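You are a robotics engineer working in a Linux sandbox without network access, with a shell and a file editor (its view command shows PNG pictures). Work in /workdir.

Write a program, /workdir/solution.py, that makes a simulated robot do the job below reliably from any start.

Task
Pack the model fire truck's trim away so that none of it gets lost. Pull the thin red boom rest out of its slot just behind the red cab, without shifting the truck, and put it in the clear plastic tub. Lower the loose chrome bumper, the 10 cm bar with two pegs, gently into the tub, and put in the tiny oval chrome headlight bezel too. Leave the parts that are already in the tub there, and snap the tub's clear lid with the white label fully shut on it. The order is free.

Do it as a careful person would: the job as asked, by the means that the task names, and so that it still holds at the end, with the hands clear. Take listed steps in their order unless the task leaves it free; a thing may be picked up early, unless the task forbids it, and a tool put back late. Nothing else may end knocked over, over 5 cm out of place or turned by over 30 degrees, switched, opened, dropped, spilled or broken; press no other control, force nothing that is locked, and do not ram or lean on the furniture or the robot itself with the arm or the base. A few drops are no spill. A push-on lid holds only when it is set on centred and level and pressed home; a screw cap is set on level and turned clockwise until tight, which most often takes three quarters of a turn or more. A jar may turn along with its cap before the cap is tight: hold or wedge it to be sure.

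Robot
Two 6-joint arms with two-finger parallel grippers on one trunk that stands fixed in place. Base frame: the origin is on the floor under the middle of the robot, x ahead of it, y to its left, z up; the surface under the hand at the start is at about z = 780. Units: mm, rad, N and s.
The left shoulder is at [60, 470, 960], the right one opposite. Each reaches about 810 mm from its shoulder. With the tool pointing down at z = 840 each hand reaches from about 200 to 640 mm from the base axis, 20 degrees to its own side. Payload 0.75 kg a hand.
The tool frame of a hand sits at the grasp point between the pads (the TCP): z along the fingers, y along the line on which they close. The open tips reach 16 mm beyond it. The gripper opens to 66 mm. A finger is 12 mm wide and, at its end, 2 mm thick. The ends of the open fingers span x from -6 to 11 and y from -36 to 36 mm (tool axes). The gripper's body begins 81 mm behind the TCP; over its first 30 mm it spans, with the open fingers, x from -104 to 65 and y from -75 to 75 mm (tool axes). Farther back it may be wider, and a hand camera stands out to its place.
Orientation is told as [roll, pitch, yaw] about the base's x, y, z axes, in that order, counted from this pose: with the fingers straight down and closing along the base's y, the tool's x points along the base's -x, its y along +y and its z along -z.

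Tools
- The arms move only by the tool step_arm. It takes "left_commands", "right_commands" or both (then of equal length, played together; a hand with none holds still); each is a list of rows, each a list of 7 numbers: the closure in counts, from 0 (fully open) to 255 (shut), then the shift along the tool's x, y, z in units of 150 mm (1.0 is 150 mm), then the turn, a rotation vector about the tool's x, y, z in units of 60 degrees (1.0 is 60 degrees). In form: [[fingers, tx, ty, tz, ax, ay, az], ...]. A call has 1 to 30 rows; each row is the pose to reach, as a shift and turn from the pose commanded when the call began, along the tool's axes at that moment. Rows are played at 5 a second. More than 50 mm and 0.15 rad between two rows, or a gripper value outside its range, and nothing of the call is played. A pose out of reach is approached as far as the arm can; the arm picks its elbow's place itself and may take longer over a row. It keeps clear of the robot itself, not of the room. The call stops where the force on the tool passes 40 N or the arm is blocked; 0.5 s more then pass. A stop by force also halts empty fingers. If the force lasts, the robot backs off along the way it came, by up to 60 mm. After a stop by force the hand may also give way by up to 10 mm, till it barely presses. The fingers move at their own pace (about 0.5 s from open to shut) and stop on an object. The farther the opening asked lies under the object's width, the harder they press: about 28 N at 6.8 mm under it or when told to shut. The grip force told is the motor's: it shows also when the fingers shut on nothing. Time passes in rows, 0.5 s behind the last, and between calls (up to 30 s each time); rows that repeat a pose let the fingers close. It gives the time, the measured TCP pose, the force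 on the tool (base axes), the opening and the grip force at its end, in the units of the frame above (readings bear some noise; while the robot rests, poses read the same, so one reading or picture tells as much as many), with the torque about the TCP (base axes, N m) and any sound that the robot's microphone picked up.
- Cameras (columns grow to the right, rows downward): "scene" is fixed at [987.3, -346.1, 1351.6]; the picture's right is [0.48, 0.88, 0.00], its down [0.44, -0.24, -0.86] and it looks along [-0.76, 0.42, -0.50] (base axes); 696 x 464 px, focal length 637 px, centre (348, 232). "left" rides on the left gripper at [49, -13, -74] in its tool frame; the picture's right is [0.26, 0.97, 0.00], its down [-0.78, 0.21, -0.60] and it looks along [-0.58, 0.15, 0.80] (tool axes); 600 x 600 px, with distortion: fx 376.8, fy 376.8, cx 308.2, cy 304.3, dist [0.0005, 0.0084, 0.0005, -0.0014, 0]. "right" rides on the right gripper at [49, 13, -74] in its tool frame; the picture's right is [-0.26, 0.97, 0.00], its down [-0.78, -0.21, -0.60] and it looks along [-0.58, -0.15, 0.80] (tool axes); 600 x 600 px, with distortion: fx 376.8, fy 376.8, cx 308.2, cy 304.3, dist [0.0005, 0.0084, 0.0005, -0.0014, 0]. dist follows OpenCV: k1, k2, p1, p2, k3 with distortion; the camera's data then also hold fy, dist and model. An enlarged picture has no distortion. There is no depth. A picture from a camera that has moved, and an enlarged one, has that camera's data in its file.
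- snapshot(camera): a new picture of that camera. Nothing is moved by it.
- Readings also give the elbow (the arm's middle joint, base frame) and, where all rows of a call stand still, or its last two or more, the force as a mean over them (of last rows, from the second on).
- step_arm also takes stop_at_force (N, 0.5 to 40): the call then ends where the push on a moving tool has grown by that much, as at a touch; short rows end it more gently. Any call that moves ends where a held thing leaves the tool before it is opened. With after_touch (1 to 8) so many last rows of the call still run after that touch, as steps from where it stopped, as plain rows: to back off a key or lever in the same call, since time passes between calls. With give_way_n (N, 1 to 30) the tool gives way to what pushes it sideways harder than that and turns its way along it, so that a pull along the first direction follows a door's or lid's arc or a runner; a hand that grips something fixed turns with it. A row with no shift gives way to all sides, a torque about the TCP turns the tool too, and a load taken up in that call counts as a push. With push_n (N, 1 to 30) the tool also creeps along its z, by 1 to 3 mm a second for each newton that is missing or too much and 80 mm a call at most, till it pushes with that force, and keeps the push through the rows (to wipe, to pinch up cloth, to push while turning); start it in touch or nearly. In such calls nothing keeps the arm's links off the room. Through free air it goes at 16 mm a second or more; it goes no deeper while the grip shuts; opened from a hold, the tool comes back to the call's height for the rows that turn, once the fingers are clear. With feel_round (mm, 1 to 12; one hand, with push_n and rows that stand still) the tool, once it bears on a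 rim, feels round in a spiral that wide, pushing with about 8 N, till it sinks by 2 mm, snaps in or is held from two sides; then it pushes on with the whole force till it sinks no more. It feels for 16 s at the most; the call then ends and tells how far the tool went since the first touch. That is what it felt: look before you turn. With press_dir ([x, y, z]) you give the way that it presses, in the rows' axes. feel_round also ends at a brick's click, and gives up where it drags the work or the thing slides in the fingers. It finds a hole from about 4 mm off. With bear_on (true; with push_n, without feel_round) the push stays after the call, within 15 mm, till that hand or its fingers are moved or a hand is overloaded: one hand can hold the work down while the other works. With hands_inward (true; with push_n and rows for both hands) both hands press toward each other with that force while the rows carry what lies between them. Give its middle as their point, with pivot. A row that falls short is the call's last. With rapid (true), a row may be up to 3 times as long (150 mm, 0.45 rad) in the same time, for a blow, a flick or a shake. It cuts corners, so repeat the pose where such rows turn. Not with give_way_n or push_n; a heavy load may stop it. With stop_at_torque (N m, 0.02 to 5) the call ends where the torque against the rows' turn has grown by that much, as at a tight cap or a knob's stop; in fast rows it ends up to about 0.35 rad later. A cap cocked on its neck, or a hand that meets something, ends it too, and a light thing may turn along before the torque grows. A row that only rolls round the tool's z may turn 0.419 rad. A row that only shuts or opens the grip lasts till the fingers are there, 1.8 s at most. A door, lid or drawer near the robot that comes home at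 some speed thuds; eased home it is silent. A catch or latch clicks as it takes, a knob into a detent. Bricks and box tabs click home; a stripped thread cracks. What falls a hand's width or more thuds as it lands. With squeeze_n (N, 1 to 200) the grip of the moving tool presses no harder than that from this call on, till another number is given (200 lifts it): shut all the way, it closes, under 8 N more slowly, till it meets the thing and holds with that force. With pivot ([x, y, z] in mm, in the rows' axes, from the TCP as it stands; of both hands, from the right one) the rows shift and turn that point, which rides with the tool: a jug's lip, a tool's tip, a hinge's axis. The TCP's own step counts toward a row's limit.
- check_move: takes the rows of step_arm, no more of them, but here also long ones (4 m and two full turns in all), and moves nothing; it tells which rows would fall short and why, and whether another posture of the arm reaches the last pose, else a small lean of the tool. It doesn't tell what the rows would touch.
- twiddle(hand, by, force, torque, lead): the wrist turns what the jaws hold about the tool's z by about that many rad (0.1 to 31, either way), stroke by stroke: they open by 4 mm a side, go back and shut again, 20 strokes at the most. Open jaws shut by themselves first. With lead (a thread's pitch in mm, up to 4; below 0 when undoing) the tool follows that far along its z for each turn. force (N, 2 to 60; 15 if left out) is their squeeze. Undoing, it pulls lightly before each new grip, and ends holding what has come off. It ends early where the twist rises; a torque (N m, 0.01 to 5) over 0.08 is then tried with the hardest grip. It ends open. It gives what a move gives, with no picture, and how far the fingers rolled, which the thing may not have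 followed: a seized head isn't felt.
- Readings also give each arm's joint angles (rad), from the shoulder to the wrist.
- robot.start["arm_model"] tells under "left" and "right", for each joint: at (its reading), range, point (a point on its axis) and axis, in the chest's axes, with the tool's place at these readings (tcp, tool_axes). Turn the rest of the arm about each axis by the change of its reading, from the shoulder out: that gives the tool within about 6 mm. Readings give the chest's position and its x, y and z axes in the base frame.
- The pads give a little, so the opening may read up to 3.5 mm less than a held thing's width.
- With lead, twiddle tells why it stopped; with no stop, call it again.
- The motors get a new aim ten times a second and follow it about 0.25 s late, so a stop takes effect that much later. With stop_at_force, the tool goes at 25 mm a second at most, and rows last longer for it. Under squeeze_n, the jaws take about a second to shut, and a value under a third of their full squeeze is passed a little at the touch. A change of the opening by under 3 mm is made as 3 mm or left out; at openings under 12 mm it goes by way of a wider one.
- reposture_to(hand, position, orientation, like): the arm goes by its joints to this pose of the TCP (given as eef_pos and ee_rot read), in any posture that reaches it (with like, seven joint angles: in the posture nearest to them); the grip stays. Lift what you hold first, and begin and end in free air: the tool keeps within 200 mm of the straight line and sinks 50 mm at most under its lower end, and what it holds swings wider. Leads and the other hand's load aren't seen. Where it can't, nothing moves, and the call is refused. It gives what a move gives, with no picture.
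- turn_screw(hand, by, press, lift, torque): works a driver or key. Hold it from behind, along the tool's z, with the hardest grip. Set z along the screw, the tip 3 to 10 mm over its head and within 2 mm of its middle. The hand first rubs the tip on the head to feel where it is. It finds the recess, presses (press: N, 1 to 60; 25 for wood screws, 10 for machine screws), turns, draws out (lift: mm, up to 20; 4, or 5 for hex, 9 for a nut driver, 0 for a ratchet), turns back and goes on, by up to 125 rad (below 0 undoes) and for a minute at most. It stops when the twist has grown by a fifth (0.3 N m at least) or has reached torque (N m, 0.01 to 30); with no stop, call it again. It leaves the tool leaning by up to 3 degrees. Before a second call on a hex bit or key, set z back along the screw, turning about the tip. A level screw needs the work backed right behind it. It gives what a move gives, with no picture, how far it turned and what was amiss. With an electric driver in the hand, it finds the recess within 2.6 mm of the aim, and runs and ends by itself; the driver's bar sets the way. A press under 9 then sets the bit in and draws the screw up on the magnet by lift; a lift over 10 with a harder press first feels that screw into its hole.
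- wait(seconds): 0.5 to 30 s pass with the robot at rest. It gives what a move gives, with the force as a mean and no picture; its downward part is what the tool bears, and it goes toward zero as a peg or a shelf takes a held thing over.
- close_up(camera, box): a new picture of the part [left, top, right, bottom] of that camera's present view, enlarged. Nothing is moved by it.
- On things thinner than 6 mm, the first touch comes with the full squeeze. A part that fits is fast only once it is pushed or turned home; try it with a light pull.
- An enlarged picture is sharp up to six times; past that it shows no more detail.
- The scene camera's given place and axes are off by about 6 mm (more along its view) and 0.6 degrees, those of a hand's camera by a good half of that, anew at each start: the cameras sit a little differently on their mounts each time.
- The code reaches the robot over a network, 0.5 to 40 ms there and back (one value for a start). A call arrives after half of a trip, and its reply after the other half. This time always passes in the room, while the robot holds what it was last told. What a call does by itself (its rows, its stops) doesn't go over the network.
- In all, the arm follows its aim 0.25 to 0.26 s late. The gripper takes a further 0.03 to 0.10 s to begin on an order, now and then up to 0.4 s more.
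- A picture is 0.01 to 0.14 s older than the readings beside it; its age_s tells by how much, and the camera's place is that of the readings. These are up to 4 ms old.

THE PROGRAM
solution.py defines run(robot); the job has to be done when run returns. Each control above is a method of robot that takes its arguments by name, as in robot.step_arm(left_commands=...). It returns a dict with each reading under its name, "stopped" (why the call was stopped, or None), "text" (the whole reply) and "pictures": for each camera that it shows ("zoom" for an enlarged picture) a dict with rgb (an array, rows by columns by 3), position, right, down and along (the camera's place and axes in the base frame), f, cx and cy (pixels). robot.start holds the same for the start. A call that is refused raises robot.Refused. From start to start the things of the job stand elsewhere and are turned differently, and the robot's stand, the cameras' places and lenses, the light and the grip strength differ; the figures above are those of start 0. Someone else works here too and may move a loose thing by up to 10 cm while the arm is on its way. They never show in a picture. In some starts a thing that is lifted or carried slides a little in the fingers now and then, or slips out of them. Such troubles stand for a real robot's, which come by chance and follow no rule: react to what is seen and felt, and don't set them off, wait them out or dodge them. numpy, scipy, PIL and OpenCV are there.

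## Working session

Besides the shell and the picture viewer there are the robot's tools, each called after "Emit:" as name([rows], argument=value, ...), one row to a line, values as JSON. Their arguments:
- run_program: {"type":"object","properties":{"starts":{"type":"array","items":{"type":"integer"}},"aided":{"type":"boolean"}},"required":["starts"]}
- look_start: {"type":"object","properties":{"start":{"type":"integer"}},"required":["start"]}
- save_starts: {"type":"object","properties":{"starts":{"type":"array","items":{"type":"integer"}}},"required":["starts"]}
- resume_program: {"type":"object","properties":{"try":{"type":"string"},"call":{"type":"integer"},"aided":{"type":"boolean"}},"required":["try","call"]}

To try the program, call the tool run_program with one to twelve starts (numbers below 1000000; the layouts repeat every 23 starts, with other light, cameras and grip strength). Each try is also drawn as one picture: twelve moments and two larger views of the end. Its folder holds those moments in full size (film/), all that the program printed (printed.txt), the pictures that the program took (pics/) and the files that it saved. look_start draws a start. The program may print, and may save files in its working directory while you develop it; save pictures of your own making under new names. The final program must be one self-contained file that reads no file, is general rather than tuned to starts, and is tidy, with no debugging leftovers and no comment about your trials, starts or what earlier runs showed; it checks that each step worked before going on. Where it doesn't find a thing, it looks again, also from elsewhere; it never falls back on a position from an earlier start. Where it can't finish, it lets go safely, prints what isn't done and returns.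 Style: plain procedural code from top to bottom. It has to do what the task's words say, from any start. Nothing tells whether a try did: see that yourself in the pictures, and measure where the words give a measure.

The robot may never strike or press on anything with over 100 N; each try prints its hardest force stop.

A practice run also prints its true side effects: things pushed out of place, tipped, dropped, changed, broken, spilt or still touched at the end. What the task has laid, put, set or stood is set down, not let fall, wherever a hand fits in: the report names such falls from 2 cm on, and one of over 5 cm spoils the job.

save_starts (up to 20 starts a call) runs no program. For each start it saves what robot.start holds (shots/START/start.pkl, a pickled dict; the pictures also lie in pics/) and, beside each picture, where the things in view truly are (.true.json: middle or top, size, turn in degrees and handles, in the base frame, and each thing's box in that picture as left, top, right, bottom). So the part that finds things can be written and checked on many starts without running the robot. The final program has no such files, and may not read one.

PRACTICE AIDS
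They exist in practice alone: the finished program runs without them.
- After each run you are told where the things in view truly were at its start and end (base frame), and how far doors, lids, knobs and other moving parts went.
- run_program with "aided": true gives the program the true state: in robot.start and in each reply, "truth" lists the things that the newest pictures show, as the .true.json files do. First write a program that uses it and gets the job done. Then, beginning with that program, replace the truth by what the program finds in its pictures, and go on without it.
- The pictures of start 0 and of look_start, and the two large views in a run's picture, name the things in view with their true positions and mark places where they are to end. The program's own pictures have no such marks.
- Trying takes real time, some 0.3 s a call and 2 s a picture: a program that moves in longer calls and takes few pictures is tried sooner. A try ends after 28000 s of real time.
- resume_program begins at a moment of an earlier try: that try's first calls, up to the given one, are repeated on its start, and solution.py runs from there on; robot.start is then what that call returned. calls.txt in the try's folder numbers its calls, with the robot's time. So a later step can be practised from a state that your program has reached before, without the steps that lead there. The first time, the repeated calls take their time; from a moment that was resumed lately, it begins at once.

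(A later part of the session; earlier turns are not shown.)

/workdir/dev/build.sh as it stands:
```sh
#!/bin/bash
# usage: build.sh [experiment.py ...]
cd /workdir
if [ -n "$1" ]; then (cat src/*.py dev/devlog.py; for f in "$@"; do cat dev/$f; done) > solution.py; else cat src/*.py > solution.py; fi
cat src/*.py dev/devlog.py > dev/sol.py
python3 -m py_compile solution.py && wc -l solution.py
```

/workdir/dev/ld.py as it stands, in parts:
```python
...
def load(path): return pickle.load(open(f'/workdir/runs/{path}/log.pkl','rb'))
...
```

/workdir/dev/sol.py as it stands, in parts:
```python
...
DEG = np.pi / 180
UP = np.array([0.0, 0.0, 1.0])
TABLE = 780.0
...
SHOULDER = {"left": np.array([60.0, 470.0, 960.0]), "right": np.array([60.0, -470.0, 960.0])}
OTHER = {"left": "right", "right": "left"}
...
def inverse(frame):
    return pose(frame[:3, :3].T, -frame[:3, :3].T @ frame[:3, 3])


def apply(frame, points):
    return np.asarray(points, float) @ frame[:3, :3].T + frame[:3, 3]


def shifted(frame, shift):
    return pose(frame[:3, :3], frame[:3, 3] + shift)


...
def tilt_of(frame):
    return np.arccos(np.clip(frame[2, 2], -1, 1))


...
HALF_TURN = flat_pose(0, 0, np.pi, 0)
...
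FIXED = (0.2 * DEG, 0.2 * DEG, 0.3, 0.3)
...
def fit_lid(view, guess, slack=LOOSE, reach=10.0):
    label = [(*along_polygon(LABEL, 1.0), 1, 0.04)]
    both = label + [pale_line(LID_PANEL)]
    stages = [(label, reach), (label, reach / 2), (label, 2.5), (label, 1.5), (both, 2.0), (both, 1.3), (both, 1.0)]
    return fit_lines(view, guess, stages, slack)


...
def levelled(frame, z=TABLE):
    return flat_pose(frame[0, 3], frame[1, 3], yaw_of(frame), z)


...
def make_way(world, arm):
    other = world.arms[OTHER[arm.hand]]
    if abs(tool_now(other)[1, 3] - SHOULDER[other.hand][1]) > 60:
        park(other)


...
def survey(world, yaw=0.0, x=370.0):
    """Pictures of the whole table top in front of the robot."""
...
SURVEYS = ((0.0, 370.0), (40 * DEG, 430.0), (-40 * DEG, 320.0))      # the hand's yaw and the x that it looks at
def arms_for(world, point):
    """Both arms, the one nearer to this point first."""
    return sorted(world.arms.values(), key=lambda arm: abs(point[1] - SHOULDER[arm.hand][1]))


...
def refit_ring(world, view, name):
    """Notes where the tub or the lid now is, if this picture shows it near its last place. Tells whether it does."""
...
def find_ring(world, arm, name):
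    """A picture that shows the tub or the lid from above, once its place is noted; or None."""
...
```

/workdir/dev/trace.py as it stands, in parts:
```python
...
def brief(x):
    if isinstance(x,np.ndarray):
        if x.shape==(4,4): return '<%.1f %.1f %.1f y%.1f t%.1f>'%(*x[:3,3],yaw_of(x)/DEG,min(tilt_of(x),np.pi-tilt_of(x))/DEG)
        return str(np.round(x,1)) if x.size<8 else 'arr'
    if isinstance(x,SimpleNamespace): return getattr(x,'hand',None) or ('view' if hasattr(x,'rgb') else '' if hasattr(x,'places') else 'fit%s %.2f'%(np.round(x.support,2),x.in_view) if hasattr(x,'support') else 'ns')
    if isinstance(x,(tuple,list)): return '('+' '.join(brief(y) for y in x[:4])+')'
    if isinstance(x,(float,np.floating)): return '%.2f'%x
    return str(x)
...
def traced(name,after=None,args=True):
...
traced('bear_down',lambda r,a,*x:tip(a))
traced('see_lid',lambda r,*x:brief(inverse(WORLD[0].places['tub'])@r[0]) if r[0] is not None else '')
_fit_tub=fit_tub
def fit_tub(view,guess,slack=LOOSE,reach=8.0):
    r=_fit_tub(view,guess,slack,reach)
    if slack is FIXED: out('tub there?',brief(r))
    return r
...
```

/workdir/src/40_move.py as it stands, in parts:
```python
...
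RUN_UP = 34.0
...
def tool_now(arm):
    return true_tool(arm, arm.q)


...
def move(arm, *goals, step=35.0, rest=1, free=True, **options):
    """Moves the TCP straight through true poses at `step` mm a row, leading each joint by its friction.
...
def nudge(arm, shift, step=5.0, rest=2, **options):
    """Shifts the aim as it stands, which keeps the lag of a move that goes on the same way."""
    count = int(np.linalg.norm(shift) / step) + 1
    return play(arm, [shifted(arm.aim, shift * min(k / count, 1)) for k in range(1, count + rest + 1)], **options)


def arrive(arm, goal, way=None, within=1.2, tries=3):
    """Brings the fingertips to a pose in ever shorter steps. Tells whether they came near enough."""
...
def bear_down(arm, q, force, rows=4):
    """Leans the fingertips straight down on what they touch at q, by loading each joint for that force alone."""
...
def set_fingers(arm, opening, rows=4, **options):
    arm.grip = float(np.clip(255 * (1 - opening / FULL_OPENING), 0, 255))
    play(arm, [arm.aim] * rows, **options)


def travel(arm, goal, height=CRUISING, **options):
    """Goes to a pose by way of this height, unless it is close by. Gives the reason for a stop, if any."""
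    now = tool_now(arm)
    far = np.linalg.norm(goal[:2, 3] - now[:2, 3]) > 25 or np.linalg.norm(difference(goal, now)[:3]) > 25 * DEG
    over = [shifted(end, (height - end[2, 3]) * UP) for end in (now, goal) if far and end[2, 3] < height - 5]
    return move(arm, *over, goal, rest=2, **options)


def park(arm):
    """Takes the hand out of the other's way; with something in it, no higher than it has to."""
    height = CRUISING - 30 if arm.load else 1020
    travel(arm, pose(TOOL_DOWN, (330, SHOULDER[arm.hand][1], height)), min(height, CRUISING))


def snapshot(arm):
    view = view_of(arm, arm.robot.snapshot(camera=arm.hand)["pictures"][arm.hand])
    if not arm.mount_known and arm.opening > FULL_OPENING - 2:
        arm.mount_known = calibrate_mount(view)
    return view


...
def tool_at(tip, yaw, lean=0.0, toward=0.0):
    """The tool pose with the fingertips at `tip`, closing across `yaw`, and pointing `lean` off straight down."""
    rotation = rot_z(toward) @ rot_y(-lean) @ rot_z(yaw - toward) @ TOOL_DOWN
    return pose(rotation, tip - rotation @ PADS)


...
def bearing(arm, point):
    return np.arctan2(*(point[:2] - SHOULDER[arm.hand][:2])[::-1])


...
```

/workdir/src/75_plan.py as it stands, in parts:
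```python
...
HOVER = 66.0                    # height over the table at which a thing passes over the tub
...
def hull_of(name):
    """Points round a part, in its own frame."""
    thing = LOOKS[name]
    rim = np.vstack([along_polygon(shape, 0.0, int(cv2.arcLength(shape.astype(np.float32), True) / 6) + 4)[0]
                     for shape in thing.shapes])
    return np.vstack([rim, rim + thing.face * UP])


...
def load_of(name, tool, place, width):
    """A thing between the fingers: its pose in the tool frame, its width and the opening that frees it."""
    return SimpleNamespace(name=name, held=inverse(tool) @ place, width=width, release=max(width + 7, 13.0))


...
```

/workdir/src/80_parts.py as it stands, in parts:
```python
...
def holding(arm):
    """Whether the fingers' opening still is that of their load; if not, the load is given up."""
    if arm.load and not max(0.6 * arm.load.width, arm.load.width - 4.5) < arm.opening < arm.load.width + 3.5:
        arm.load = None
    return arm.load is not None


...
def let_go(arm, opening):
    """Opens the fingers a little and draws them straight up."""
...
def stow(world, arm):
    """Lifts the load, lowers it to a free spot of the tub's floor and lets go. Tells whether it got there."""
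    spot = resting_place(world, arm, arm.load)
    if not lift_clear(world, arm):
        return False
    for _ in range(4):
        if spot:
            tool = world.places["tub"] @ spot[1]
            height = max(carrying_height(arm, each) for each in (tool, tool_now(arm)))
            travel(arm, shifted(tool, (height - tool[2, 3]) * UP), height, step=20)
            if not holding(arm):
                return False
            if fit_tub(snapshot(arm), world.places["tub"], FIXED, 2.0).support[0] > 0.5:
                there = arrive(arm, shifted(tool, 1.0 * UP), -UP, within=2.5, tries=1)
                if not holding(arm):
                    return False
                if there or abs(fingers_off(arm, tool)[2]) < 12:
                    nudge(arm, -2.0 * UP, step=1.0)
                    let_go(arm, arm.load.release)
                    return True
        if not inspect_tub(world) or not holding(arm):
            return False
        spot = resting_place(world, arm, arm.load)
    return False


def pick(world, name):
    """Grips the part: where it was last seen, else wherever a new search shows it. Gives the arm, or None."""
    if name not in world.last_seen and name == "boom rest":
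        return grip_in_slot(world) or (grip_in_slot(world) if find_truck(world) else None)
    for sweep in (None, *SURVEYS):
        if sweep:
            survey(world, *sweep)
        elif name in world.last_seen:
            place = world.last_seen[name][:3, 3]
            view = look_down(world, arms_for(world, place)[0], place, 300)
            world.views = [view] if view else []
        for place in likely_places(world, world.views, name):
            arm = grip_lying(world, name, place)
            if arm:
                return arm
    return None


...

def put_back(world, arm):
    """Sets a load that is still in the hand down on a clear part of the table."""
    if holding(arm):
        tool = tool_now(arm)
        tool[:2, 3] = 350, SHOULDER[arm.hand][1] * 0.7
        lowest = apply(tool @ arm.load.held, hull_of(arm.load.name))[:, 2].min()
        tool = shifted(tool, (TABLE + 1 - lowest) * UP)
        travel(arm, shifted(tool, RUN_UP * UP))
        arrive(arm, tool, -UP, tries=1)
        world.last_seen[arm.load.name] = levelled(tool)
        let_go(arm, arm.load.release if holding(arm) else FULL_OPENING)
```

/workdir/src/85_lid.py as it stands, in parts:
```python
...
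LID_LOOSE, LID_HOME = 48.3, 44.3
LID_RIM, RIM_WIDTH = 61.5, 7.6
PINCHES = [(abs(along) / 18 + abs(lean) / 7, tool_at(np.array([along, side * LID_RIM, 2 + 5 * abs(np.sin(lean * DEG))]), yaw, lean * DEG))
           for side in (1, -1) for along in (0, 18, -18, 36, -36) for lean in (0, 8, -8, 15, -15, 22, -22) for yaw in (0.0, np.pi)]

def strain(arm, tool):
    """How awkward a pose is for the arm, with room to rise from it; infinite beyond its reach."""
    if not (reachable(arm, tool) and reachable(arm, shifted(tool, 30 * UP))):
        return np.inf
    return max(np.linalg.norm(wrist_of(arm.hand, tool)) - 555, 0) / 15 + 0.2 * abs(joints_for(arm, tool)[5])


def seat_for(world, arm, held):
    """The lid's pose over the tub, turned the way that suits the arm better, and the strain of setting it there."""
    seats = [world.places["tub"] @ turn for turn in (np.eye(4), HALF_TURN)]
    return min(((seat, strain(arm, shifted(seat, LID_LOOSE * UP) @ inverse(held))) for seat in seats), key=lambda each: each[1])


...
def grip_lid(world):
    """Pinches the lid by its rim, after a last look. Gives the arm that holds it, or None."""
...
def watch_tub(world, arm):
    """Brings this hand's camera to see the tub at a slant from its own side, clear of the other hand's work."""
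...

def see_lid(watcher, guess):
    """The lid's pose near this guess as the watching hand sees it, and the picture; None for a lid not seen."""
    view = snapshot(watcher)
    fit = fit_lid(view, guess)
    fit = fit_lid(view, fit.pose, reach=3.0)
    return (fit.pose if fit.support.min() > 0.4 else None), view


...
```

```bash
cd /workdir; python3 - <<'E'
import re
def sub(path, old, new, count=1):
    s=open(path).read(); assert old in s, (path, old); open(path,'w').write(s.replace(old,new,count))
sub('src/75_plan.py','''    """A thing between the fingers: its pose in the tool frame, its width and the opening that frees it."""
    return SimpleNamespace(name=name, held=inverse(tool) @ place, width=width, release=max(width + 7, 13.0))''',
'''    """A thing between the fingers: where it came from, its pose in the tool frame, its width and the opening that frees it."""
    return SimpleNamespace(name=name, source=place, held=inverse(tool) @ place, width=width, release=max(width + 7, 13.0))''')
sub('src/80_parts.py','''        if spot:
            tool = world.places["tub"] @ spot[1]
''','''        if spot:
            make_way(world, arm)
            tool = world.places["tub"] @ spot[1]
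''')
sub('src/80_parts.py','''FIXED, 2.0).support[0] > 0.5:
                there = arrive(arm, shifted(tool, 1.0 * UP), -UP, within=2.5, tries=1)
''','''FIXED, 2.0).support.max() > 0.5:
                there = arrive(arm, shifted(tool, 1.0 * UP), -UP, within=2.5, tries=1)
                fit_tub(snapshot(arm), world.places["tub"], FIXED, 2.0)
''')
sub('src/80_parts.py','''    for sweep in (None, *SURVEYS):
        if sweep:
            survey(world, *sweep)
        elif name in world.last_seen:''','''    for sweep in (None, None, *SURVEYS):
        if sweep:
            survey(world, *sweep)
        elif name in world.last_seen:''')
s=open('src/80_parts.py').read()
s=s[:s.index('def put_back')]+'''def put_back(world, arm):
    """Sets a load that is still in the hand down where it came from, or, if that was the truck, on the table."""
    if holding(arm):
        tool = arm.load.source @ inverse(arm.load.held)
        if tilt_of(arm.load.source) > 45 * DEG:
            tool[:2, 3] = 400, SHOULDER[arm.hand][1]
            tool = shifted(tool, (TABLE - apply(tool @ arm.load.held, hull_of(arm.load.name))[:, 2].min()) * UP)
        make_way(world, arm)
        travel(arm, shifted(tool, RUN_UP * UP), max(tool[2, 3] + RUN_UP, tool_now(arm)[2, 3]), step=20)
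        arrive(arm, tool, -UP, tries=1)
        world.last_seen[arm.load.name] = levelled(tool)
        let_go(arm, arm.load.release)
'''
open('src/80_parts.py','w').write(s)

s=open('src/85_lid.py').read()
s=s[:s.index('def see_lid')]+'''def see_lid(view, guess):
    """The lid's pose near this guess, or None if the picture doesn't show it there."""
    fit = fit_lid(view, fit_lid(view, guess).pose, reach=3.0)
    return fit.pose if fit.support.min() > 0.4 else None


def corners_off(seat, lid, height):
    """How far each of the lid's corners lies from where it would at this height over its seat."""
    return apply(inverse(seat) @ lid, CORNERS) - CORNERS - height * UP


def set_lid_on(world, arm):
    """Carries the lid over the tub and lays it on the rim, steered by the other hand's camera. Tells whether it did."""
    watcher = world.arms[OTHER[arm.hand]]
    for _ in range(8):
        now, height = tool_now(arm), (tool_now(arm) @ arm.load.held)[2, 3] - TABLE
        if height < HOVER:
            move(arm, shifted(now, 12 * UP), step=4, rest=0, free=False)
            move(arm, shifted(now, (HOVER + 6 - height) * UP), step=12)
        view = snapshot(watcher) if watch_tub(world, watcher) else None
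        if not (holding(arm) and view and (refit_ring(world, view, "tub") or find_ring(world, watcher, "tub"))):
            return False
        lid = see_lid(view, tool_now(arm) @ arm.load.held)
        if lid is not None:
            arm.load.held = inverse(tool_now(arm)) @ lid
        seat, effort = seat_for(world, arm, arm.load.held)
        if not np.isfinite(effort):
            return False
        if lid is None or np.abs(corners_off(seat, lid, HOVER + 6)).max() > 10:
            watch_tub(world, watcher)
            move(arm, shifted(seat, (HOVER + 6) * UP) @ inverse(arm.load.held), step=20, rest=2)
        else:
            arrive(arm, shifted(seat, (LID_LOOSE + 1.5) * UP) @ inverse(arm.load.held), tries=1)
            view = snapshot(watcher)
            lid = see_lid(view, tool_now(arm) @ arm.load.held)
            if (holding(arm) and lid is not None and np.abs(corners_off(seat, lid, LID_LOOSE)[:, :2]).max() < 2.2
                    and fit_tub(view, seat, FIXED, 2.0).support.max() > 0.35):
                nudge(arm, -3.0 * UP, step=1.5)
                let_go(arm, arm.load.release)
                world.places["lid"] = lid
                return True
        if not holding(arm):
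            return False
    return False


def lid_on_tub(world, watcher):
    """How far the lid's corners lie from home, as the watching hand sees them; None if it sees no lid on the tub."""
    view = snapshot(watcher)
    lid = see_lid(view, world.places["lid"])
    if lid is None:
        return None
    world.places["lid"], tub = lid, world.places["tub"]
    fit_tub(view, tub, FIXED, 2.0)
    return corners_off(tub if tub[:3, 0] @ lid[:3, 0] > 0 else tub @ HALF_TURN, lid, LID_HOME)


def press_lid(world, arm):
    """Presses on the lid's middle with shut fingers, harder and harder, till it snaps. Tells whether it was heard to."""
    top = world.places["lid"][:3, 3] + 1.5 * UP
    tools = [tool_at(top, bearing(arm, top), lean * DEG, bearing(arm, top)) for lean in (0, 8, 16, 24)]
    tool = min(tools, key=lambda each: strain(arm, each) + 8 * (1 + each[2, 2]))
    travel(arm, shifted(tool, 50 * UP))
    set_fingers(arm, 0.0)
    snapped = False
    if arrive(arm, shifted(tool, 2 * UP), within=2.0, tries=1):
        move(arm, shifted(tool, -2 * UP), step=2, free=False)
        for force in range(4, 40, 3):
            stopped = bear_down(arm, arm.q, force)
            snapped = "heard: snap" in arm.reply["text"]
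            if stopped or snapped:
                break
        bear_down(arm, arm.q, 1.0)
    move(arm, shifted(tool, 60 * UP), step=10)
    return snapped


def shut_tub(world):
    """Sets the lid on and presses it home. Tells whether it is seen to be shut."""
    for _ in range(4):
        if not find_ring(world, arms_for(world, world.places["lid"][:3, 3])[0], "lid"):
            return False
        arm = grip_lid(world)
        if arm and set_lid_on(world, arm):
            presser, watcher = arms_for(world, world.places["tub"][:3, 3])
            park(presser)
            watch_tub(world, watcher)
            if lid_on_tub(world, watcher) is not None:
                snapped = press_lid(world, presser)
                park(presser)
                off = lid_on_tub(world, watcher)
                if snapped and off is not None:
                    return True
        elif arm:
            put_back(world, arm)
    return False
'''
s=s.replace('''LID_RIM, RIM_WIDTH = 61.5, 7.6
''','''LID_RIM, RIM_WIDTH = 61.5, 7.6
CORNERS = np.array([(x, y, 0.0) for x in (-75, 75) for y in (-50, 50)])
''')
open('src/85_lid.py','w').write(s)
sub('dev/trace.py','''traced('see_lid',lambda r,*x:brief(inverse(WORLD[0].places['tub'])@r[0]) if r[0] is not None else '')''',
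'''traced('see_lid',lambda r,*x:brief(inverse(WORLD[0].places['tub'])@r) if r is not None else '')
traced('corners_off',lambda r,*x:str(np.round(r,1).tolist()),args=False); traced('put_back')''')
E
dev/build.sh trace.py
```

```text
1613 solution.py
```

Emit:
run_program(starts=[0,1,2,3,4,5], aided=true)

```text
start 0: the program ran to its end; ended at 393 s after 208 calls; force stops 0; side effects: none; picture: runs/022_start0/film.png
truly, at the start (base frame, mm): boom rest middle [638.0, 53.0, 854.0], turned -89.0 degrees; parts tub middle [414.0, 41.0, 805.0], turned -124.0 degrees; chrome bumper middle [376.0, 179.0, 792.0], turned -89.0 degrees; headlight bezel middle [433.0, 264.0, 782.0], turned -26.0 degrees; roof beacon middle [419.0, 23.0, 786.0], turned -128.0 degrees; tub lid middle [380.0, -150.0, 783.0], turned -90.0 degrees; model extinguisher middle [376.0, 61.0, 785.0], turned -118.0 degrees; roof beacon middle [439.0, 48.0, 786.0], turned -128.0 degrees; model extinguisher middle [389.0, 78.0, 785.0], turned -128.0 degrees; model fire truck middle [640.0, -49.0, 824.0], turned -89.0 degrees; rear left wheel middle [608.0, -175.0, 804.0], turned to -0.0 degrees (shut 0.0, open 360.0); front left wheel middle [595.0, 104.0, 804.0], turned to -0.0 degrees (shut 0.0, open 360.0); truck cab middle [637.0, 128.0, 841.0], turned -89.0 degrees; front right wheel middle [679.0, 106.0, 804.0], turned to -0.0 degrees (shut 0.0, open 360.0)
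truly, at the end (base frame, mm): boom rest middle [363.0, 35.0, 783.0], turned -134.0 degrees; parts tub middle [406.0, 46.0, 805.0], turned -124.0 degrees; chrome bumper middle [438.0, 22.0, 794.0], turned 175.0 degrees; headlight bezel middle [410.0, 67.0, 783.0], turned -34.0 degrees; wax tin middle [555.0, -480.0, 787.0], turned -90.0 degrees; cement brush middle [545.0, -661.0, 783.0], turned -92.0 degrees; dusting brush middle [507.0, -684.0, 785.0], turned -89.0 degrees; wide paint brush middle [580.0, -662.0, 784.0], turned -86.0 degrees; fine paint brush middle [612.0, -661.0, 783.0], turned -89.0 degrees; mixing cup middle [670.0, -570.0, 801.0], turned -90.0 degrees
truly, parts that move: rear left wheel turns from 0 (shut) to 360 (open) degrees: -0 at the start, -5.6 to -0 on the way, -5.6 at the end; front left wheel turns from 0 (shut) to 360 (open) degrees: -0 at the start, -5.6 to 3.1 on the way, -5.6 at the end; front right wheel turns from 0 (shut) to 360 (open) degrees: -0 at the start, -5.6 to 3.1 on the way, -5.6 at the end; clothes peg leg turns from 0 (shut) to 14 (open) degrees: -0 at the start, -0 to -0 on the way, -0 at the end; clothes peg leg turns from 0 (shut) to 14 (open) degrees: -0 at the start, -0 to -0 on the way, -0 at the end; clothes peg leg turns from 0 (shut) to 14 (open) degrees: -0 at the start, -0 to -0 on the way, -0 at the end
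The trim is in the tub and the lid is shut.
 202   380s       !! stopped None ['heard: snap']

start 1: the program ran to its end; ended at 644 s after 358 calls; force stops 3, the hardest at 40 N; side effects: none; picture: runs/022_start1/film.png
truly, at the start (base frame, mm): boom rest middle [638.0, 53.0, 854.0], turned -89.0 degrees; parts tub middle [378.0, 47.0, 805.0], turned 162.0 degrees; chrome bumper middle [458.0, 224.0, 792.0], turned 156.0 degrees; headlight bezel middle [248.0, 230.0, 782.0], turned -175.0 degrees; model extinguisher middle [386.0, 89.0, 785.0], turned 168.0 degrees; dusting brush middle [507.0, -684.0, 785.0], turned -89.0 degrees; model extinguisher middle [407.0, 81.0, 785.0], turned 158.0 degrees; roof beacon middle [362.0, 37.0, 786.0], turned 158.0 degrees; roof beacon middle [392.0, 25.0, 786.0], turned 158.0 degrees; cement brush middle [545.0, -661.0, 783.0], turned -92.0 degrees; wide paint brush middle [580.0, -662.0, 784.0], turned -86.0 degrees; fine paint brush middle [612.0, -661.0, 783.0], turned -89.0 degrees; wax tin middle [555.0, -480.0, 787.0], turned -90.0 degrees; front left wheel middle [595.0, 104.0, 804.0], turned to -0.0 degrees (shut 0.0, open 360.0); truck cab middle [637.0, 128.0, 841.0], turned -89.0 degrees; sanding block middle [600.0, -850.0, 791.0], turned -20.0 degrees
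truly, at the end (base frame, mm): boom rest middle [355.0, 73.0, 783.0], turned 145.0 degrees; parts tub middle [379.0, 48.0, 805.0], turned 163.0 degrees; chrome bumper middle [366.0, -6.0, 794.0], turned -93.0 degrees; headlight bezel middle [395.0, 51.0, 783.0], turned -107.0 degrees; wax tin middle [555.0, -480.0, 787.0], turned -90.0 degrees; cement brush middle [545.0, -661.0, 783.0], turned -92.0 degrees; dusting brush middle [507.0, -684.0, 785.0], turned -89.0 degrees; wide paint brush middle [580.0, -662.0, 784.0], turned -86.0 degrees; fine paint brush middle [612.0, -661.0, 783.0], turned -89.0 degrees; mixing cup middle [670.0, -570.0, 801.0], turned -90.0 degrees; model extinguisher middle [386.0, 89.0, 785.0], turned 168.0 degrees
truly, parts that move: front left wheel turns from 0 (shut) to 360 (open) degrees: -0 at the start, -0 to 5.6 on the way, 1.3 at the end; clothes peg leg turns from 0 (shut) to 14 (open) degrees: -0 at the start, -0 to -0 on the way, -0 at the end; clothes peg leg turns from 0 (shut) to 14 (open) degrees: -0 at the start, -0 to -0 on the way, -0 at the end; clothes peg leg turns from 0 (shut) to 14 (open) degrees: -0 at the start, -0 to -0 on the way, -0 at the end; rear left wheel turns from 0 (shut) to 360 (open) degrees: -0 at the start, -0 to 1.3 on the way, 1.3 at the end; clothes peg leg turns from 0 (shut) to 14 (open) degrees: -0 at the start, -0 to -0 on the way, -0 at the end
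The trim is in the tub and the lid is shut.
 203   386s       !! stopped stopped in row 3 (left hand): the force on the tool passed its limit at 40 N (the readings are from after the stop); the 
 254   470s       !! stopped stopped in row 4 (left hand): the force on the tool passed its limit at 40 N (the readings are from after the stop); the 
 305   554s       !! stopped stopped in row 4 (left hand): the force on the tool passed its limit at 40 N (the readings are from after the stop); the 
 352   631s       !! stopped None ['heard: snap']

start 2: the program ran to its end; ended at 409 s after 212 calls; force stops 0; side effects: none; picture: runs/022_start2/film.png
truly, at the start (base frame, mm): boom rest middle [638.0, 54.0, 854.0], turned -89.0 degrees; parts tub middle [405.0, 39.0, 805.0], turned -171.0 degrees; chrome bumper middle [348.0, 219.0, 792.0], turned 177.0 degrees; headlight bezel middle [295.0, 220.0, 782.0], turned 55.0 degrees; dusting brush middle [507.0, -684.0, 785.0], turned -89.0 degrees; cement brush middle [545.0, -661.0, 783.0], turned -92.0 degrees; model extinguisher middle [393.0, 80.0, 785.0], turned -165.0 degrees; model extinguisher middle [416.0, 83.0, 785.0], turned -175.0 degrees; wide paint brush middle [580.0, -662.0, 784.0], turned -86.0 degrees; roof beacon middle [395.0, 23.0, 786.0], turned -175.0 degrees; roof beacon middle [427.0, 25.0, 786.0], turned -175.0 degrees; fine paint brush middle [612.0, -661.0, 783.0], turned -89.0 degrees; magnifier head middle [651.0, 268.0, 1254.0], turned to -0.0 degrees (shut -15.0, open 60.0); wax tin middle [555.0, -480.0, 787.0], turned -90.0 degrees; sanding block middle [600.0, -850.0, 791.0], turned -20.0 degrees; truck cab middle [637.0, 128.0, 841.0], turned -89.0 degrees
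truly, at the end (base frame, mm): boom rest middle [365.0, 64.0, 783.0], turned 153.0 degrees; parts tub middle [400.0, 49.0, 805.0], turned -171.0 degrees; chrome bumper middle [409.0, -9.0, 794.0], turned -81.0 degrees; headlight bezel middle [414.0, 58.0, 783.0], turned 113.0 degrees; wax tin middle [555.0, -480.0, 787.0], turned -90.0 degrees; cement brush middle [545.0, -661.0, 783.0], turned -92.0 degrees; dusting brush middle [507.0, -684.0, 785.0], turned -89.0 degrees; wide paint brush middle [580.0, -662.0, 784.0], turned -86.0 degrees; fine paint brush middle [612.0, -661.0, 783.0], turned -89.0 degrees; mixing cup middle [670.0, -570.0, 801.0], turned -90.0 degrees; magnifier head middle [651.0, 268.0, 1254.0], turned to -0.0 degrees (shut -15.0, open 60.0)
truly, parts that move: magnifier head turns from -15 (shut) to 60 (open) degrees: -0 at the start, -0 to -0 on the way, -0 at the end; front left wheel turns from 0 (shut) to 360 (open) degrees: -0 at the start, -5.6 to 3.5 on the way, -5.6 at the end; clothes peg leg turns from 0 (shut) to 14 (open) degrees: -0 at the start, -0 to -0 on the way, -0 at the end; clothes peg leg turns from 0 (shut) to 14 (open) degrees: -0 at the start, -0 to -0 on the way, -0 at the end; rear left wheel turns from 0 (shut) to 360 (open) degrees: -0 at the start, -5.6 to -0 on the way, -5.6 at the end; clothes peg leg turns from 0 (shut) to 14 (open) degrees: -0 at the start, -0 to -0 on the way, -0 at the end
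The trim is in the tub and the lid is shut.
 206   396s       !! stopped None ['heard: snap']

start 3: the program ran to its end; ended at 395 s after 212 calls; force stops 0; side effects: none; picture: runs/022_start3/film.png
truly, at the start (base frame, mm): boom rest middle [638.0, 53.0, 854.0], turned -89.0 degrees; parts tub middle [368.0, 36.0, 805.0], turned -80.0 degrees; chrome bumper middle [335.0, 272.0, 792.0], turned -18.0 degrees; headlight bezel middle [449.0, 150.0, 782.0], turned -24.0 degrees; model extinguisher middle [327.0, 23.0, 785.0], turned -74.0 degrees; model extinguisher middle [324.0, 45.0, 785.0], turned -84.0 degrees; roof beacon middle [385.0, 27.0, 786.0], turned -84.0 degrees; tub lid middle [380.0, -150.0, 783.0], turned -90.0 degrees; roof beacon middle [381.0, 59.0, 786.0], turned -84.0 degrees; magnifier head middle [652.0, 268.0, 1254.0], turned to -0.0 degrees (shut -15.0, open 60.0); model fire truck middle [640.0, -49.0, 824.0], turned -89.0 degrees; rear left wheel middle [608.0, -175.0, 804.0], turned to -0.0 degrees (shut 0.0, open 360.0); front left wheel middle [595.0, 104.0, 804.0], turned to -0.0 degrees (shut 0.0, open 360.0); truck cab middle [637.0, 128.0, 841.0], turned -89.0 degrees
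truly, at the end (base frame, mm): boom rest middle [355.0, -3.0, 795.0], turned 114.0 degrees; parts tub middle [369.0, 38.0, 805.0], turned -80.0 degrees; chrome bumper middle [406.0, 47.0, 794.0], turned -140.0 degrees; headlight bezel middle [357.0, 55.0, 783.0], turned -170.0 degrees; wax tin middle [555.0, -480.0, 787.0], turned -90.0 degrees; clothes peg leg middle [521.0, 590.0, 790.0], turned to -0.0 degrees (shut 0.0, open 14.0); clothes peg middle [520.0, 585.0, 784.0], turned -95.0 degrees; clothes peg leg middle [550.0, 590.0, 790.0], turned to -0.0 degrees (shut 0.0, open 14.0); clothes peg leg middle [579.0, 590.0, 790.0], turned to -0.0 degrees (shut 0.0, open 14.0); clothes peg middle [580.0, 585.0, 784.0], turned -79.0 degrees; cement brush middle [545.0, -661.0, 783.0], turned -92.0 degrees; dusting brush middle [507.0, -684.0, 785.0], turned -89.0 degrees; wide paint brush middle [580.0, -662.0, 784.0], turned -86.0 degrees; fine paint brush middle [612.0, -661.0, 783.0], turned -89.0 degrees; mixing cup middle [670.0, -570.0, 801.0], turned -90.0 degrees; magnifier head middle [652.0, 268.0, 1254.0], turned to -0.0 degrees (shut -15.0, open 60.0)
truly, parts that move: magnifier head turns from -15 (shut) to 60 (open) degrees: -0 at the start, -0 to -0 on the way, -0 at the end; rear left wheel turns from 0 (shut) to 360 (open) degrees: -0 at the start, -2.3 to -0 on the way, -2.3 at the end; front left wheel turns from 0 (shut) to 360 (open) degrees: -0 at the start, -2.3 to -0 on the way, -2.3 at the end; clothes peg leg turns from 0 (shut) to 14 (open) degrees: -0 at the start, -0 to -0 on the way, -0 at the end; clothes peg leg turns from 0 (shut) to 14 (open) degrees: -0 at the start, -0 to -0 on the way, -0 at the end; clothes peg leg turns from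 0 (shut) to 14 (open) degrees: -0 at the start, -0 to -0 on the way, -0 at the end; front right wheel turns from 0 (shut) to 360 (open) degrees: -2.3 at the start, -2.3 to -2.3 on the way, -2.3 at the end
The trim is in the tub and the lid is shut.
 206   382s       !! stopped None ['heard: snap']

start 4: the program ran to its end; ended at 671 s after 337 calls; force stops 0; side effects: bezel was dropped, not set down; headlight bezel was let fall 6 cm into its place; picture: runs/022_start4/film.png
truly, at the start (base frame, mm): boom rest middle [638.0, 103.0, 854.0], turned -89.0 degrees; parts tub middle [380.0, 80.0, 805.0], turned -90.0 degrees; chrome bumper middle [388.0, 217.0, 792.0], turned 62.0 degrees; headlight bezel middle [264.0, 225.0, 782.0], turned -83.0 degrees; model extinguisher middle [339.0, 97.0, 785.0], turned -94.0 degrees; roof beacon middle [397.0, 100.0, 786.0], turned -94.0 degrees; model extinguisher middle [337.0, 75.0, 785.0], turned -84.0 degrees; roof beacon middle [395.0, 68.0, 786.0], turned -94.0 degrees; tub lid middle [380.0, -100.0, 783.0], turned -90.0 degrees; front left wheel middle [595.0, 154.0, 804.0], turned to -0.0 degrees (shut 0.0, open 360.0); truck cab middle [637.0, 178.0, 841.0], turned -89.0 degrees; model fire truck middle [640.0, 1.0, 824.0], turned -89.0 degrees; rear left wheel middle [608.0, -125.0, 804.0], turned to -0.0 degrees (shut 0.0, open 360.0)
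truly, at the end (base frame, mm): boom rest middle [360.0, 41.0, 795.0], turned 105.0 degrees; parts tub middle [380.0, 80.0, 805.0], turned -90.0 degrees; chrome bumper middle [418.0, 82.0, 794.0], turned -150.0 degrees; headlight bezel middle [372.0, 110.0, 783.0], turned -173.0 degrees; wax tin middle [555.0, -430.0, 787.0], turned -90.0 degrees; dusting brush middle [507.0, -634.0, 785.0], turned -89.0 degrees; cement brush middle [545.0, -611.0, 783.0], turned -92.0 degrees; wide paint brush middle [580.0, -612.0, 784.0], turned -86.0 degrees; fine paint brush middle [612.0, -611.0, 783.0], turned -89.0 degrees; mixing cup middle [670.0, -520.0, 801.0], turned -90.0 degrees; tub lid middle [380.0, 80.0, 828.0], turned -90.0 degrees; mixing cup middle [695.0, -590.0, 801.0], turned -90.0 degrees; model extinguisher middle [339.0, 97.0, 785.0], turned -94.0 degrees; roof beacon middle [397.0, 100.0, 786.0], turned -95.0 degrees
truly, parts that move: front left wheel turns from 0 (shut) to 360 (open) degrees: -0 at the start, -5.6 to 1.5 on the way, -5.6 at the end; rear left wheel turns from 0 (shut) to 360 (open) degrees: -0 at the start, -5.6 to -0 on the way, -5.6 at the end; clothes peg leg turns from 0 (shut) to 14 (open) degrees: -0 at the start, -0 to -0 on the way, -0 at the end; clothes peg leg turns from 0 (shut) to 14 (open) degrees: -0 at the start, -0 to -0 on the way, -0 at the end; clothes peg leg turns from 0 (shut) to 14 (open) degrees: -0 at the start, -0 to -0 on the way, -0 at the end; front right wheel turns from 0 (shut) to 360 (open) degrees: -0 at the start, -0 to -0 on the way, -0 at the end; clothes peg leg turns from 0 (shut) to 14 (open) degrees: -0 at the start, -0 to -0 on the way, -0 at the end
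The trim is in the tub and the lid is shut.
 233   484s      !! stopped stopped in row 21 (left hand): the held thing left the tool; the commanded pose is now the measured one []
 276   563s      !! stopped stopped in row 21 (left hand): the held thing left the tool; the commanded pose is now the measured one []
 331   658s       !! stopped None ['heard: snap']

start 5: the program ran to its end; ended at 584 s after 290 calls; force stops 0; side effects: chrome bumper was let fall 3 cm into its place; picture: runs/022_start5/film.png
truly, at the start (base frame, mm): boom rest middle [638.0, 54.0, 854.0], turned -89.0 degrees; parts tub middle [380.0, 30.0, 805.0], turned -90.0 degrees; chrome bumper middle [372.0, 248.0, 792.0], turned 58.0 degrees; headlight bezel middle [345.0, 115.0, 782.0], turned 84.0 degrees; roof beacon middle [397.0, 50.0, 786.0], turned -94.0 degrees; model extinguisher middle [339.0, 47.0, 785.0], turned -94.0 degrees; model extinguisher middle [337.0, 25.0, 785.0], turned -84.0 degrees; roof beacon middle [395.0, 18.0, 786.0], turned -94.0 degrees; tub lid middle [380.0, -150.0, 783.0], turned -90.0 degrees; truck cab middle [637.0, 128.0, 841.0], turned -89.0 degrees; front left wheel middle [595.0, 104.0, 804.0], turned to -0.0 degrees (shut 0.0, open 360.0); model fire truck middle [640.0, -49.0, 824.0], turned -89.0 degrees; rear left wheel middle [608.0, -175.0, 804.0], turned to -0.0 degrees (shut 0.0, open 360.0); mirror head middle [752.0, 130.0, 785.0], turned -90.0 degrees
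truly, at the end (base frame, mm): boom rest middle [413.0, -3.0, 783.0], turned -98.0 degrees; parts tub middle [380.0, 30.0, 805.0], turned -90.0 degrees; chrome bumper middle [412.0, 33.0, 800.0], turned -139.0 degrees; headlight bezel middle [366.0, 53.0, 783.0], turned 15.0 degrees; wax tin middle [555.0, -480.0, 787.0], turned -90.0 degrees; clothes peg leg middle [520.0, 590.0, 790.0], turned to -0.0 degrees (shut 0.0, open 14.0); clothes peg middle [520.0, 585.0, 784.0], turned -95.0 degrees; clothes peg leg middle [550.0, 590.0, 790.0], turned to -0.0 degrees (shut 0.0, open 14.0); clothes peg middle [550.0, 585.0, 784.0], turned -87.0 degrees; clothes peg leg middle [579.0, 590.0, 790.0], turned to -0.0 degrees (shut 0.0, open 14.0); clothes peg middle [580.0, 585.0, 784.0], turned -79.0 degrees; cement brush middle [545.0, -661.0, 783.0], turned -92.0 degrees; dusting brush middle [507.0, -684.0, 785.0], turned -89.0 degrees; wide paint brush middle [580.0, -662.0, 784.0], turned -86.0 degrees; fine paint brush middle [612.0, -661.0, 783.0], turned -89.0 degrees; mixing cup middle [670.0, -570.0, 801.0], turned -90.0 degrees
truly, parts that move: front left wheel turns from 0 (shut) to 360 (open) degrees: -0 at the start, -5.6 to 0.5 on the way, -5.6 at the end; rear left wheel turns from 0 (shut) to 360 (open) degrees: -0 at the start, -5.6 to -0 on the way, -5.6 at the end; clothes peg leg turns from 0 (shut) to 14 (open) degrees: -0 at the start, -0 to -0 on the way, -0 at the end; clothes peg leg turns from 0 (shut) to 14 (open) degrees: -0 at the start, -0 to -0 on the way, -0 at the end; clothes peg leg turns from 0 (shut) to 14 (open) degrees: -0 at the start, -0 to -0 on the way, -0 at the end; front right wheel turns from 0 (shut) to 360 (open) degrees: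 -0 at the start, -0 to -0 on the way, -0 at the end; clothes peg leg turns from 0 (shut) to 14 (open) degrees: -0 at the start, -0 to -0 on the way, -0 at the end
Not done: lid
  74   176s      !! stopped stopped in row 15 (left hand): the held thing left the tool; the commanded pose is now the measured one []
 108   250s      !! stopped stopped in row 11 (left hand): the held thing left the tool; the commanded pose is now the measured one []
 235   494s       !! stopped stopped in row 5 (right hand): the held thing left the tool; the commanded pose is now the measured one []
```

```bash
cd /workdir; grep -v -e 'tub there' -e match_closely -e refit_ring -e find_ring runs/022_start4/trace.txt | cut -c1-175 | sed -n '20,200p'
```

```text
  88   189s      TRUTH chrome bumper [432.0, 84.0, 852.0] 15.0 4
  91   198s        TRUTH chrome bumper [322.0, 482.0, 891.0] 91.0 2
  95   204s   inspect_tub  -> True (np.int64(1140), None)
  99   216s      TRUTH chrome bumper [436.0, 85.0, 852.0] 15.0 4
 102   224s        TRUTH chrome bumper [321.0, 482.0, 889.0] 91.0 2
 106   230s   inspect_tub  -> True (np.int64(1067), None)
 106   230s  stow  left -> False 
 113   247s   arrive left <388.4 201.6 797.9 y151.0 t0.3> [-0. -0. -1.] -> False off [ 0.   0.1 -3.7] F [-11.   7.  11.]
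 116   252s   let_go left 21.60 -> None tip [385.1 203.3 856.9] open 22.0 F [ 1. -0. -9.]
 116   252s  put_back  left -> None 
 119   256s       TRUTH chrome bumper [389.0, 217.0, 792.0] 62.0 0
 124   265s  inspect_tub  -> True (np.int64(1026), None)
 126   268s   likely_places  (view) bumper -> (<384.0 203.2 780.0 y-30.9 t0.0> <228.0 93.7 780.0 y88.9 t0.0>) 
 126   268s    best_grasp  bumper <384.0 203.2 780.0 y-30.9 t0.0> -> (left <386.6 201.7 798.0 y149.1 t0.0> [ 0.6 -0.3 -0.8]) 
 129   275s    confirm  view bumper [384.  203.2 780. ] (110 110) -> <384.4 203.2 780.0 y-29.7 t0.0> 
 135   284s    arrive left <387.0 201.7 799.5 y150.3 t0.0> [ 0.6 -0.3 -0.8] -> True off [ 0.2 -0.2 -0.3] F [-10.   6.   5.]
 137   287s    take left bumper <384.4 203.2 780.0 y-29.7 t0.0> 14.60 -> True tip [385.4 202.7 782.8] open 14.0 F [-10.   7.   6.]
 137   287s   grip_lying  bumper <384.0 203.2 780.0 y-30.9 t0.0> -> left 
 137   287s  pick  bumper -> left 
 138   289s   lift_clear  left -> True 
 141   298s      TRUTH chrome bumper [418.0, 83.0, 857.0] -150.0 2
 146   305s   arrive left <426.3 86.8 800.9 y-60.7 t0.0> [-0. -0. -1.] -> True off [-1.2  1.3 -1.6] F [ 10. -10.  10.]
 147   305s      TRUTH chrome bumper [419.0, 82.0, 794.0] -150.0 1
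 151   311s   let_go left 21.60 -> None tip [429.4  83.  854.1] open 22.0 F [ 2.  0. -7.]
 151   311s  stow  left -> True 
 151   311s  put_back  left -> None 
 161   333s  inspect_tub  -> True (np.int64(3580), None)
 161   333s pack  bumper -> True 
 166   344s    confirm  view boom rest in its slot [638.2  97.8 780. ] (90 130) arr -> <637.2 96.8 780.0 y0.0 t0.0> 
 172   353s    arrive left <609.9 96.8 871.7 y0.0 t47.0> [ 0.6  0.  -0.8] -> True off [-0.1 -0.4 -0.3] F [-17.  13.   3.]
 173   355s    take left boom rest <637.2 98.3 849.8 y0.0 t90.0> 3.00 -> True tip [624.5  96.5 863.4] open 2.3 F [-16.  13.   2.]
 173   355s   grip_in_slot  -> left 
 173   355s  pick  boom rest -> left 
 175   363s   lift_clear  left -> True 
 178   371s      TRUTH boom rest [361.0, 40.0, 866.0] 105.0 25
 178   371s      TRUTH model fire truck [640.0, 3.0, 824.0] -89.0 0
 183   378s   arrive left <379.3 42.1 827.9 y-165.7 t24.0> [-0. -0. -1.] -> True off [ 0.  -0.7 -1.6] F [-4.  4.  7.]
 184   378s      TRUTH boom rest [361.0, 41.0, 801.0] 105.0 24
 188   384s   let_go left 13.00 -> None tip [371.1  42.  854.3] open 13.3 F [-0. -1. -8.]
 188   384s  stow  left -> True 
 188   384s  put_back  left -> None 
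 191   390s       TRUTH boom rest [360.0, 41.0, 795.0] 105.0 0
 196   399s  inspect_tub  -> True (np.int64(4153), None)
 196   399s pack  boom rest -> True 
 196   399s   likely_places  (view view view view) bezel -> (<266.0 222.6 780.0 y90.0 t0.0> <564.0 -536.9 780.0 y90.0 t0.0> <566.0 -565.9 780.0 y90.0 t0.0>) 
 196   399s    best_grasp  bezel <266.0 222.6 780.0 y90.0 t0.0> -> (left <266.0 219.6 796.0 y90.0 t0.0> [ 0.5 -0.4 -0.8]) 
 199   405s    confirm  view bezel [266.  222.6 780. ] (110 110) -> <266.0 220.9 780.0 y95.0 t0.0> 
 205   413s    arrive left <266.3 217.9 797.5 y95.0 t0.0> [ 0.5 -0.4 -0.8] -> True off [-0.5  0.6 -0.3] F [-7.  7.  6.]
 207   416s    take left bezel <266.0 220.9 780.0 y95.0 t0.0> 7.50 -> True tip [268.  219.3 779.6] open 6.6 F [-6.  5.  6.]
 207   416s   grip_lying  bezel <266.0 222.6 780.0 y90.0 t0.0> -> left 
 207   416s  pick  bezel -> left 
 208   418s   lift_clear  left -> True 
 211   424s      TRUTH headlight bezel [373.0, 97.0, 850.0] -179.0 1
 215   437s        TRUTH headlight bezel [317.0, 472.0, 884.0] 1.0 1
 219   443s   inspect_tub  -> True (np.int64(4544), None)
 223   455s      TRUTH headlight bezel [376.0, 102.0, 844.0] -180.0 1
 227   468s        TRUTH headlight bezel [319.0, 471.0, 885.0] 1.0 1
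 231   474s   inspect_tub  -> True (np.int64(4558), None)
 233   484s      !! stopped stopped in row 21 (left hand): the held thing left the tool; the commanded pose is now the measured one []
 233   484s  stow  left -> False 
 233   484s  put_back  left -> None 
 236   489s       TRUTH headlight bezel [465.0, 301.0, 782.0] 20.0 0
 241   498s  inspect_tub  -> True (np.int64(4173), None)
 243   501s   likely_places  (view) bezel -> (<466.0 295.5 780.0 y30.0 t0.0> <230.0 150.5 780.0 y90.0 t0.0> <230.0 192.5 780.0 y90.0 t0.0>) 
 243   501s    best_grasp  bezel <466.0 295.5 780.0 y30.0 t0.0> -> (left <463.4 294.0 796.0 y30.0 t0.0> [ 0.6 -0.1 -0.8]) 
 246   506s    confirm  view bezel [466.  295.5 780. ] (110 110) -> <467.2 295.7 780.0 y20.0 t0.0> 
 246   506s    best_grasp  bezel <467.2 295.7 780.0 y20.0 t0.0> -> (left <464.4 294.7 796.0 y20.0 t0.0> [ 0.6 -0.1 -0.8]) 
 249   508s    confirm  view bezel [467.2 295.7 780. ] (110 110) -> <467.5 295.7 780.0 y20.0 t0.0> 
 260   523s    arrive left <464.7 294.7 797.5 y20.0 t0.0> [ 0.6 -0.1 -0.8] -> True off [-0.6  0.   0.3] F [-13.   5.   4.]
 262   526s    take left bezel <467.5 295.7 780.0 y20.0 t0.0> 7.50 -> True tip [470.6 294.9 778.8] open 6.6 F [-5.  2.  5.]
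 262   526s   grip_lying  bezel <466.0 295.5 780.0 y30.0 t0.0> -> left 
 262   526s  pick  bezel -> left 
 263   528s   lift_clear  left -> True 
 267   539s      TRUTH headlight bezel [374.0, 99.0, 843.0] -180.0 1
 270   546s        TRUTH headlight bezel [321.0, 470.0, 883.0] -179.0 1
 274   552s   inspect_tub  -> True (np.int64(4505), None)
 276   563s      !! stopped stopped in row 21 (left hand): the held thing left the tool; the commanded pose is now the measured one []
 276   563s  stow  left -> False 
 276   563s  put_back  left -> None 
 279   570s       TRUTH headlight bezel [372.0, 110.0, 783.0] -173.0 0
 284   579s  inspect_tub  -> True (np.int64(4320), None)
 284   579s pack  bezel -> True 
 287   586s   best_pinch  -> (right <-1.2 -61.5 19.5 y180.0 t15.0>) 
 295   598s   arrive right <376.3 -165.9 799.0 y179.3 t15.0> -> True off [-0.5 -0.2  0.4] F [ -9. -10.   6.]
 296   600s   take right lid <378.2 -104.3 779.8 y-0.6 t0.3> 7.60 -> True tip [ 378.6 -165.1  782.7] open 7.5 F [ -8. -10.   4.]
 296   600s  grip_lid  -> right 
 300   607s      TRUTH tub lid [381.0, -99.0, 856.0] -90.0 0
 300   607s   see_lid view <377.7 -104.6 849.5 y-0.8 t0.3> -> <379.0 -101.5 852.0 y-1.3 t0.4> <0.9 -177.2 71.9 y-0.5 t0.4>
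 300   607s   corners_off  -> arr [[0.5, -176.4, 0.1], [1.4, -176.5, -0.5], [0.5, -177.9, 0.3], [1.4, -177.9, -0.3]]
 304   612s      TRUTH tub lid [381.0, 77.0, 856.0] -90.0 0
 304   612s   see_lid view <381.6 75.3 854.5 y-0.8 t0.3> -> <381.5 73.4 852.6 y-0.7 t0.1> <0.8 -2.2 72.2 y0.1 t0.1>
 304   612s   corners_off  -> arr [[0.9, -2.4, 0.2], [0.7, -2.4, 0.4], [0.9, -2.1, -0.0], [0.7, -2.1, 0.2]]
 309   620s   arrive right <378.8 13.5 848.6 y179.3 t15.3> -> True off [-0.1 -0.  -1. ] F [-12. -22.   1.]
 310   620s      TRUTH tub lid [380.0, 79.0, 834.0] -90.0 0
 310   620s   see_lid view <380.8 75.7 831.4 y-0.8 t0.2> -> <381.0 75.4 831.2 y-1.0 t0.2> <0.2 -0.3 50.8 y-0.2 t0.2>
 310   620s   corners_off  -> arr [[0.1, -0.0, 2.2], [0.4, -0.0, 2.3], [0.1, -0.5, 2.7], [0.4, -0.5, 2.8]]
 314   626s   let_go right 14.60 -> None tip [379.7  12.5 855.9] open 14.6 F [ -0.  -1. -10.]
 314   626s  set_lid_on  right -> True 
 318   635s      TRUTH tub lid [380.0, 80.0, 829.0] -90.0 0
 318   635s   see_lid view <381.0 75.4 831.2 y-1.0 t0.2> -> <380.7 75.2 826.0 y-0.9 t0.3> <-0.0 -0.5 45.6 y-0.1 t0.3>
 318   635s   corners_off  -> arr [[-0.1, -0.4, 1.1], [0.1, -0.4, 1.6], [-0.1, -0.6, 0.9], [0.1, -0.6, 1.4]]
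 318   635s  lid_on_tub  right -> arr 
 325   648s   arrive left <382.6 72.9 845.5 y129.1 t0.0> -> True off [ 0.5  0.5 -0.5] F [-10.  12.   3.]
 327   651s   bear_down left [-0.9  0.7  1.3 -0.   1.2  0.1] 4 -> None tip [381.5  73.3 825.8] open 0.0 F [-1.  2.  7.]
 328   653s   bear_down left [-0.9  0.7  1.3 -0.   1.2  0.1] 7 -> None tip [381.5  73.5 825.8] open 0.0 F [-8. 10.  9.]
 329   654s   bear_down left [-0.9  0.7  1.3 -0.   1.2  0.1] 10 -> None tip [381.5  73.5 825.6] open 0.0 F [-3.  3. 15.]
 330   656s   bear_down left [-0.9  0.7  1.3 -0.   1.2  0.1] 13 -> None tip [381.3  73.7 825.6] open 0.0 F [  8. -12.  21.]
 331   658s       !! stopped None ['heard: snap']
 331   658s   bear_down left [-0.9  0.7  1.3 -0.   1.2  0.1] 16 -> None tip [381.3  73.3 824.7] open 0.0 F [ 10. -11.  23.]
 332   660s   bear_down left [-0.9  0.7  1.3 -0.   1.2  0.1] 1.00 -> None tip [381.2  73.3 824.8] open 0.0 F [ 4. -3.  3.]
 333   662s  press_lid  left -> True 
 335   666s   see_lid view <380.7 75.2 826.0 y-0.9 t0.3> -> <380.4 75.4 824.8 y-0.9 t0.3> <-0.3 -0.3 44.4 y-0.2 t0.3>
 335   666s   corners_off  -> arr [[-0.4, -0.1, 0.0], [-0.2, -0.1, 0.4], [-0.4, -0.5, -0.2], [-0.2, -0.5, 0.3]]
 335   666s  lid_on_tub  right -> arr 
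 335   666s shut_tub  -> True 
```

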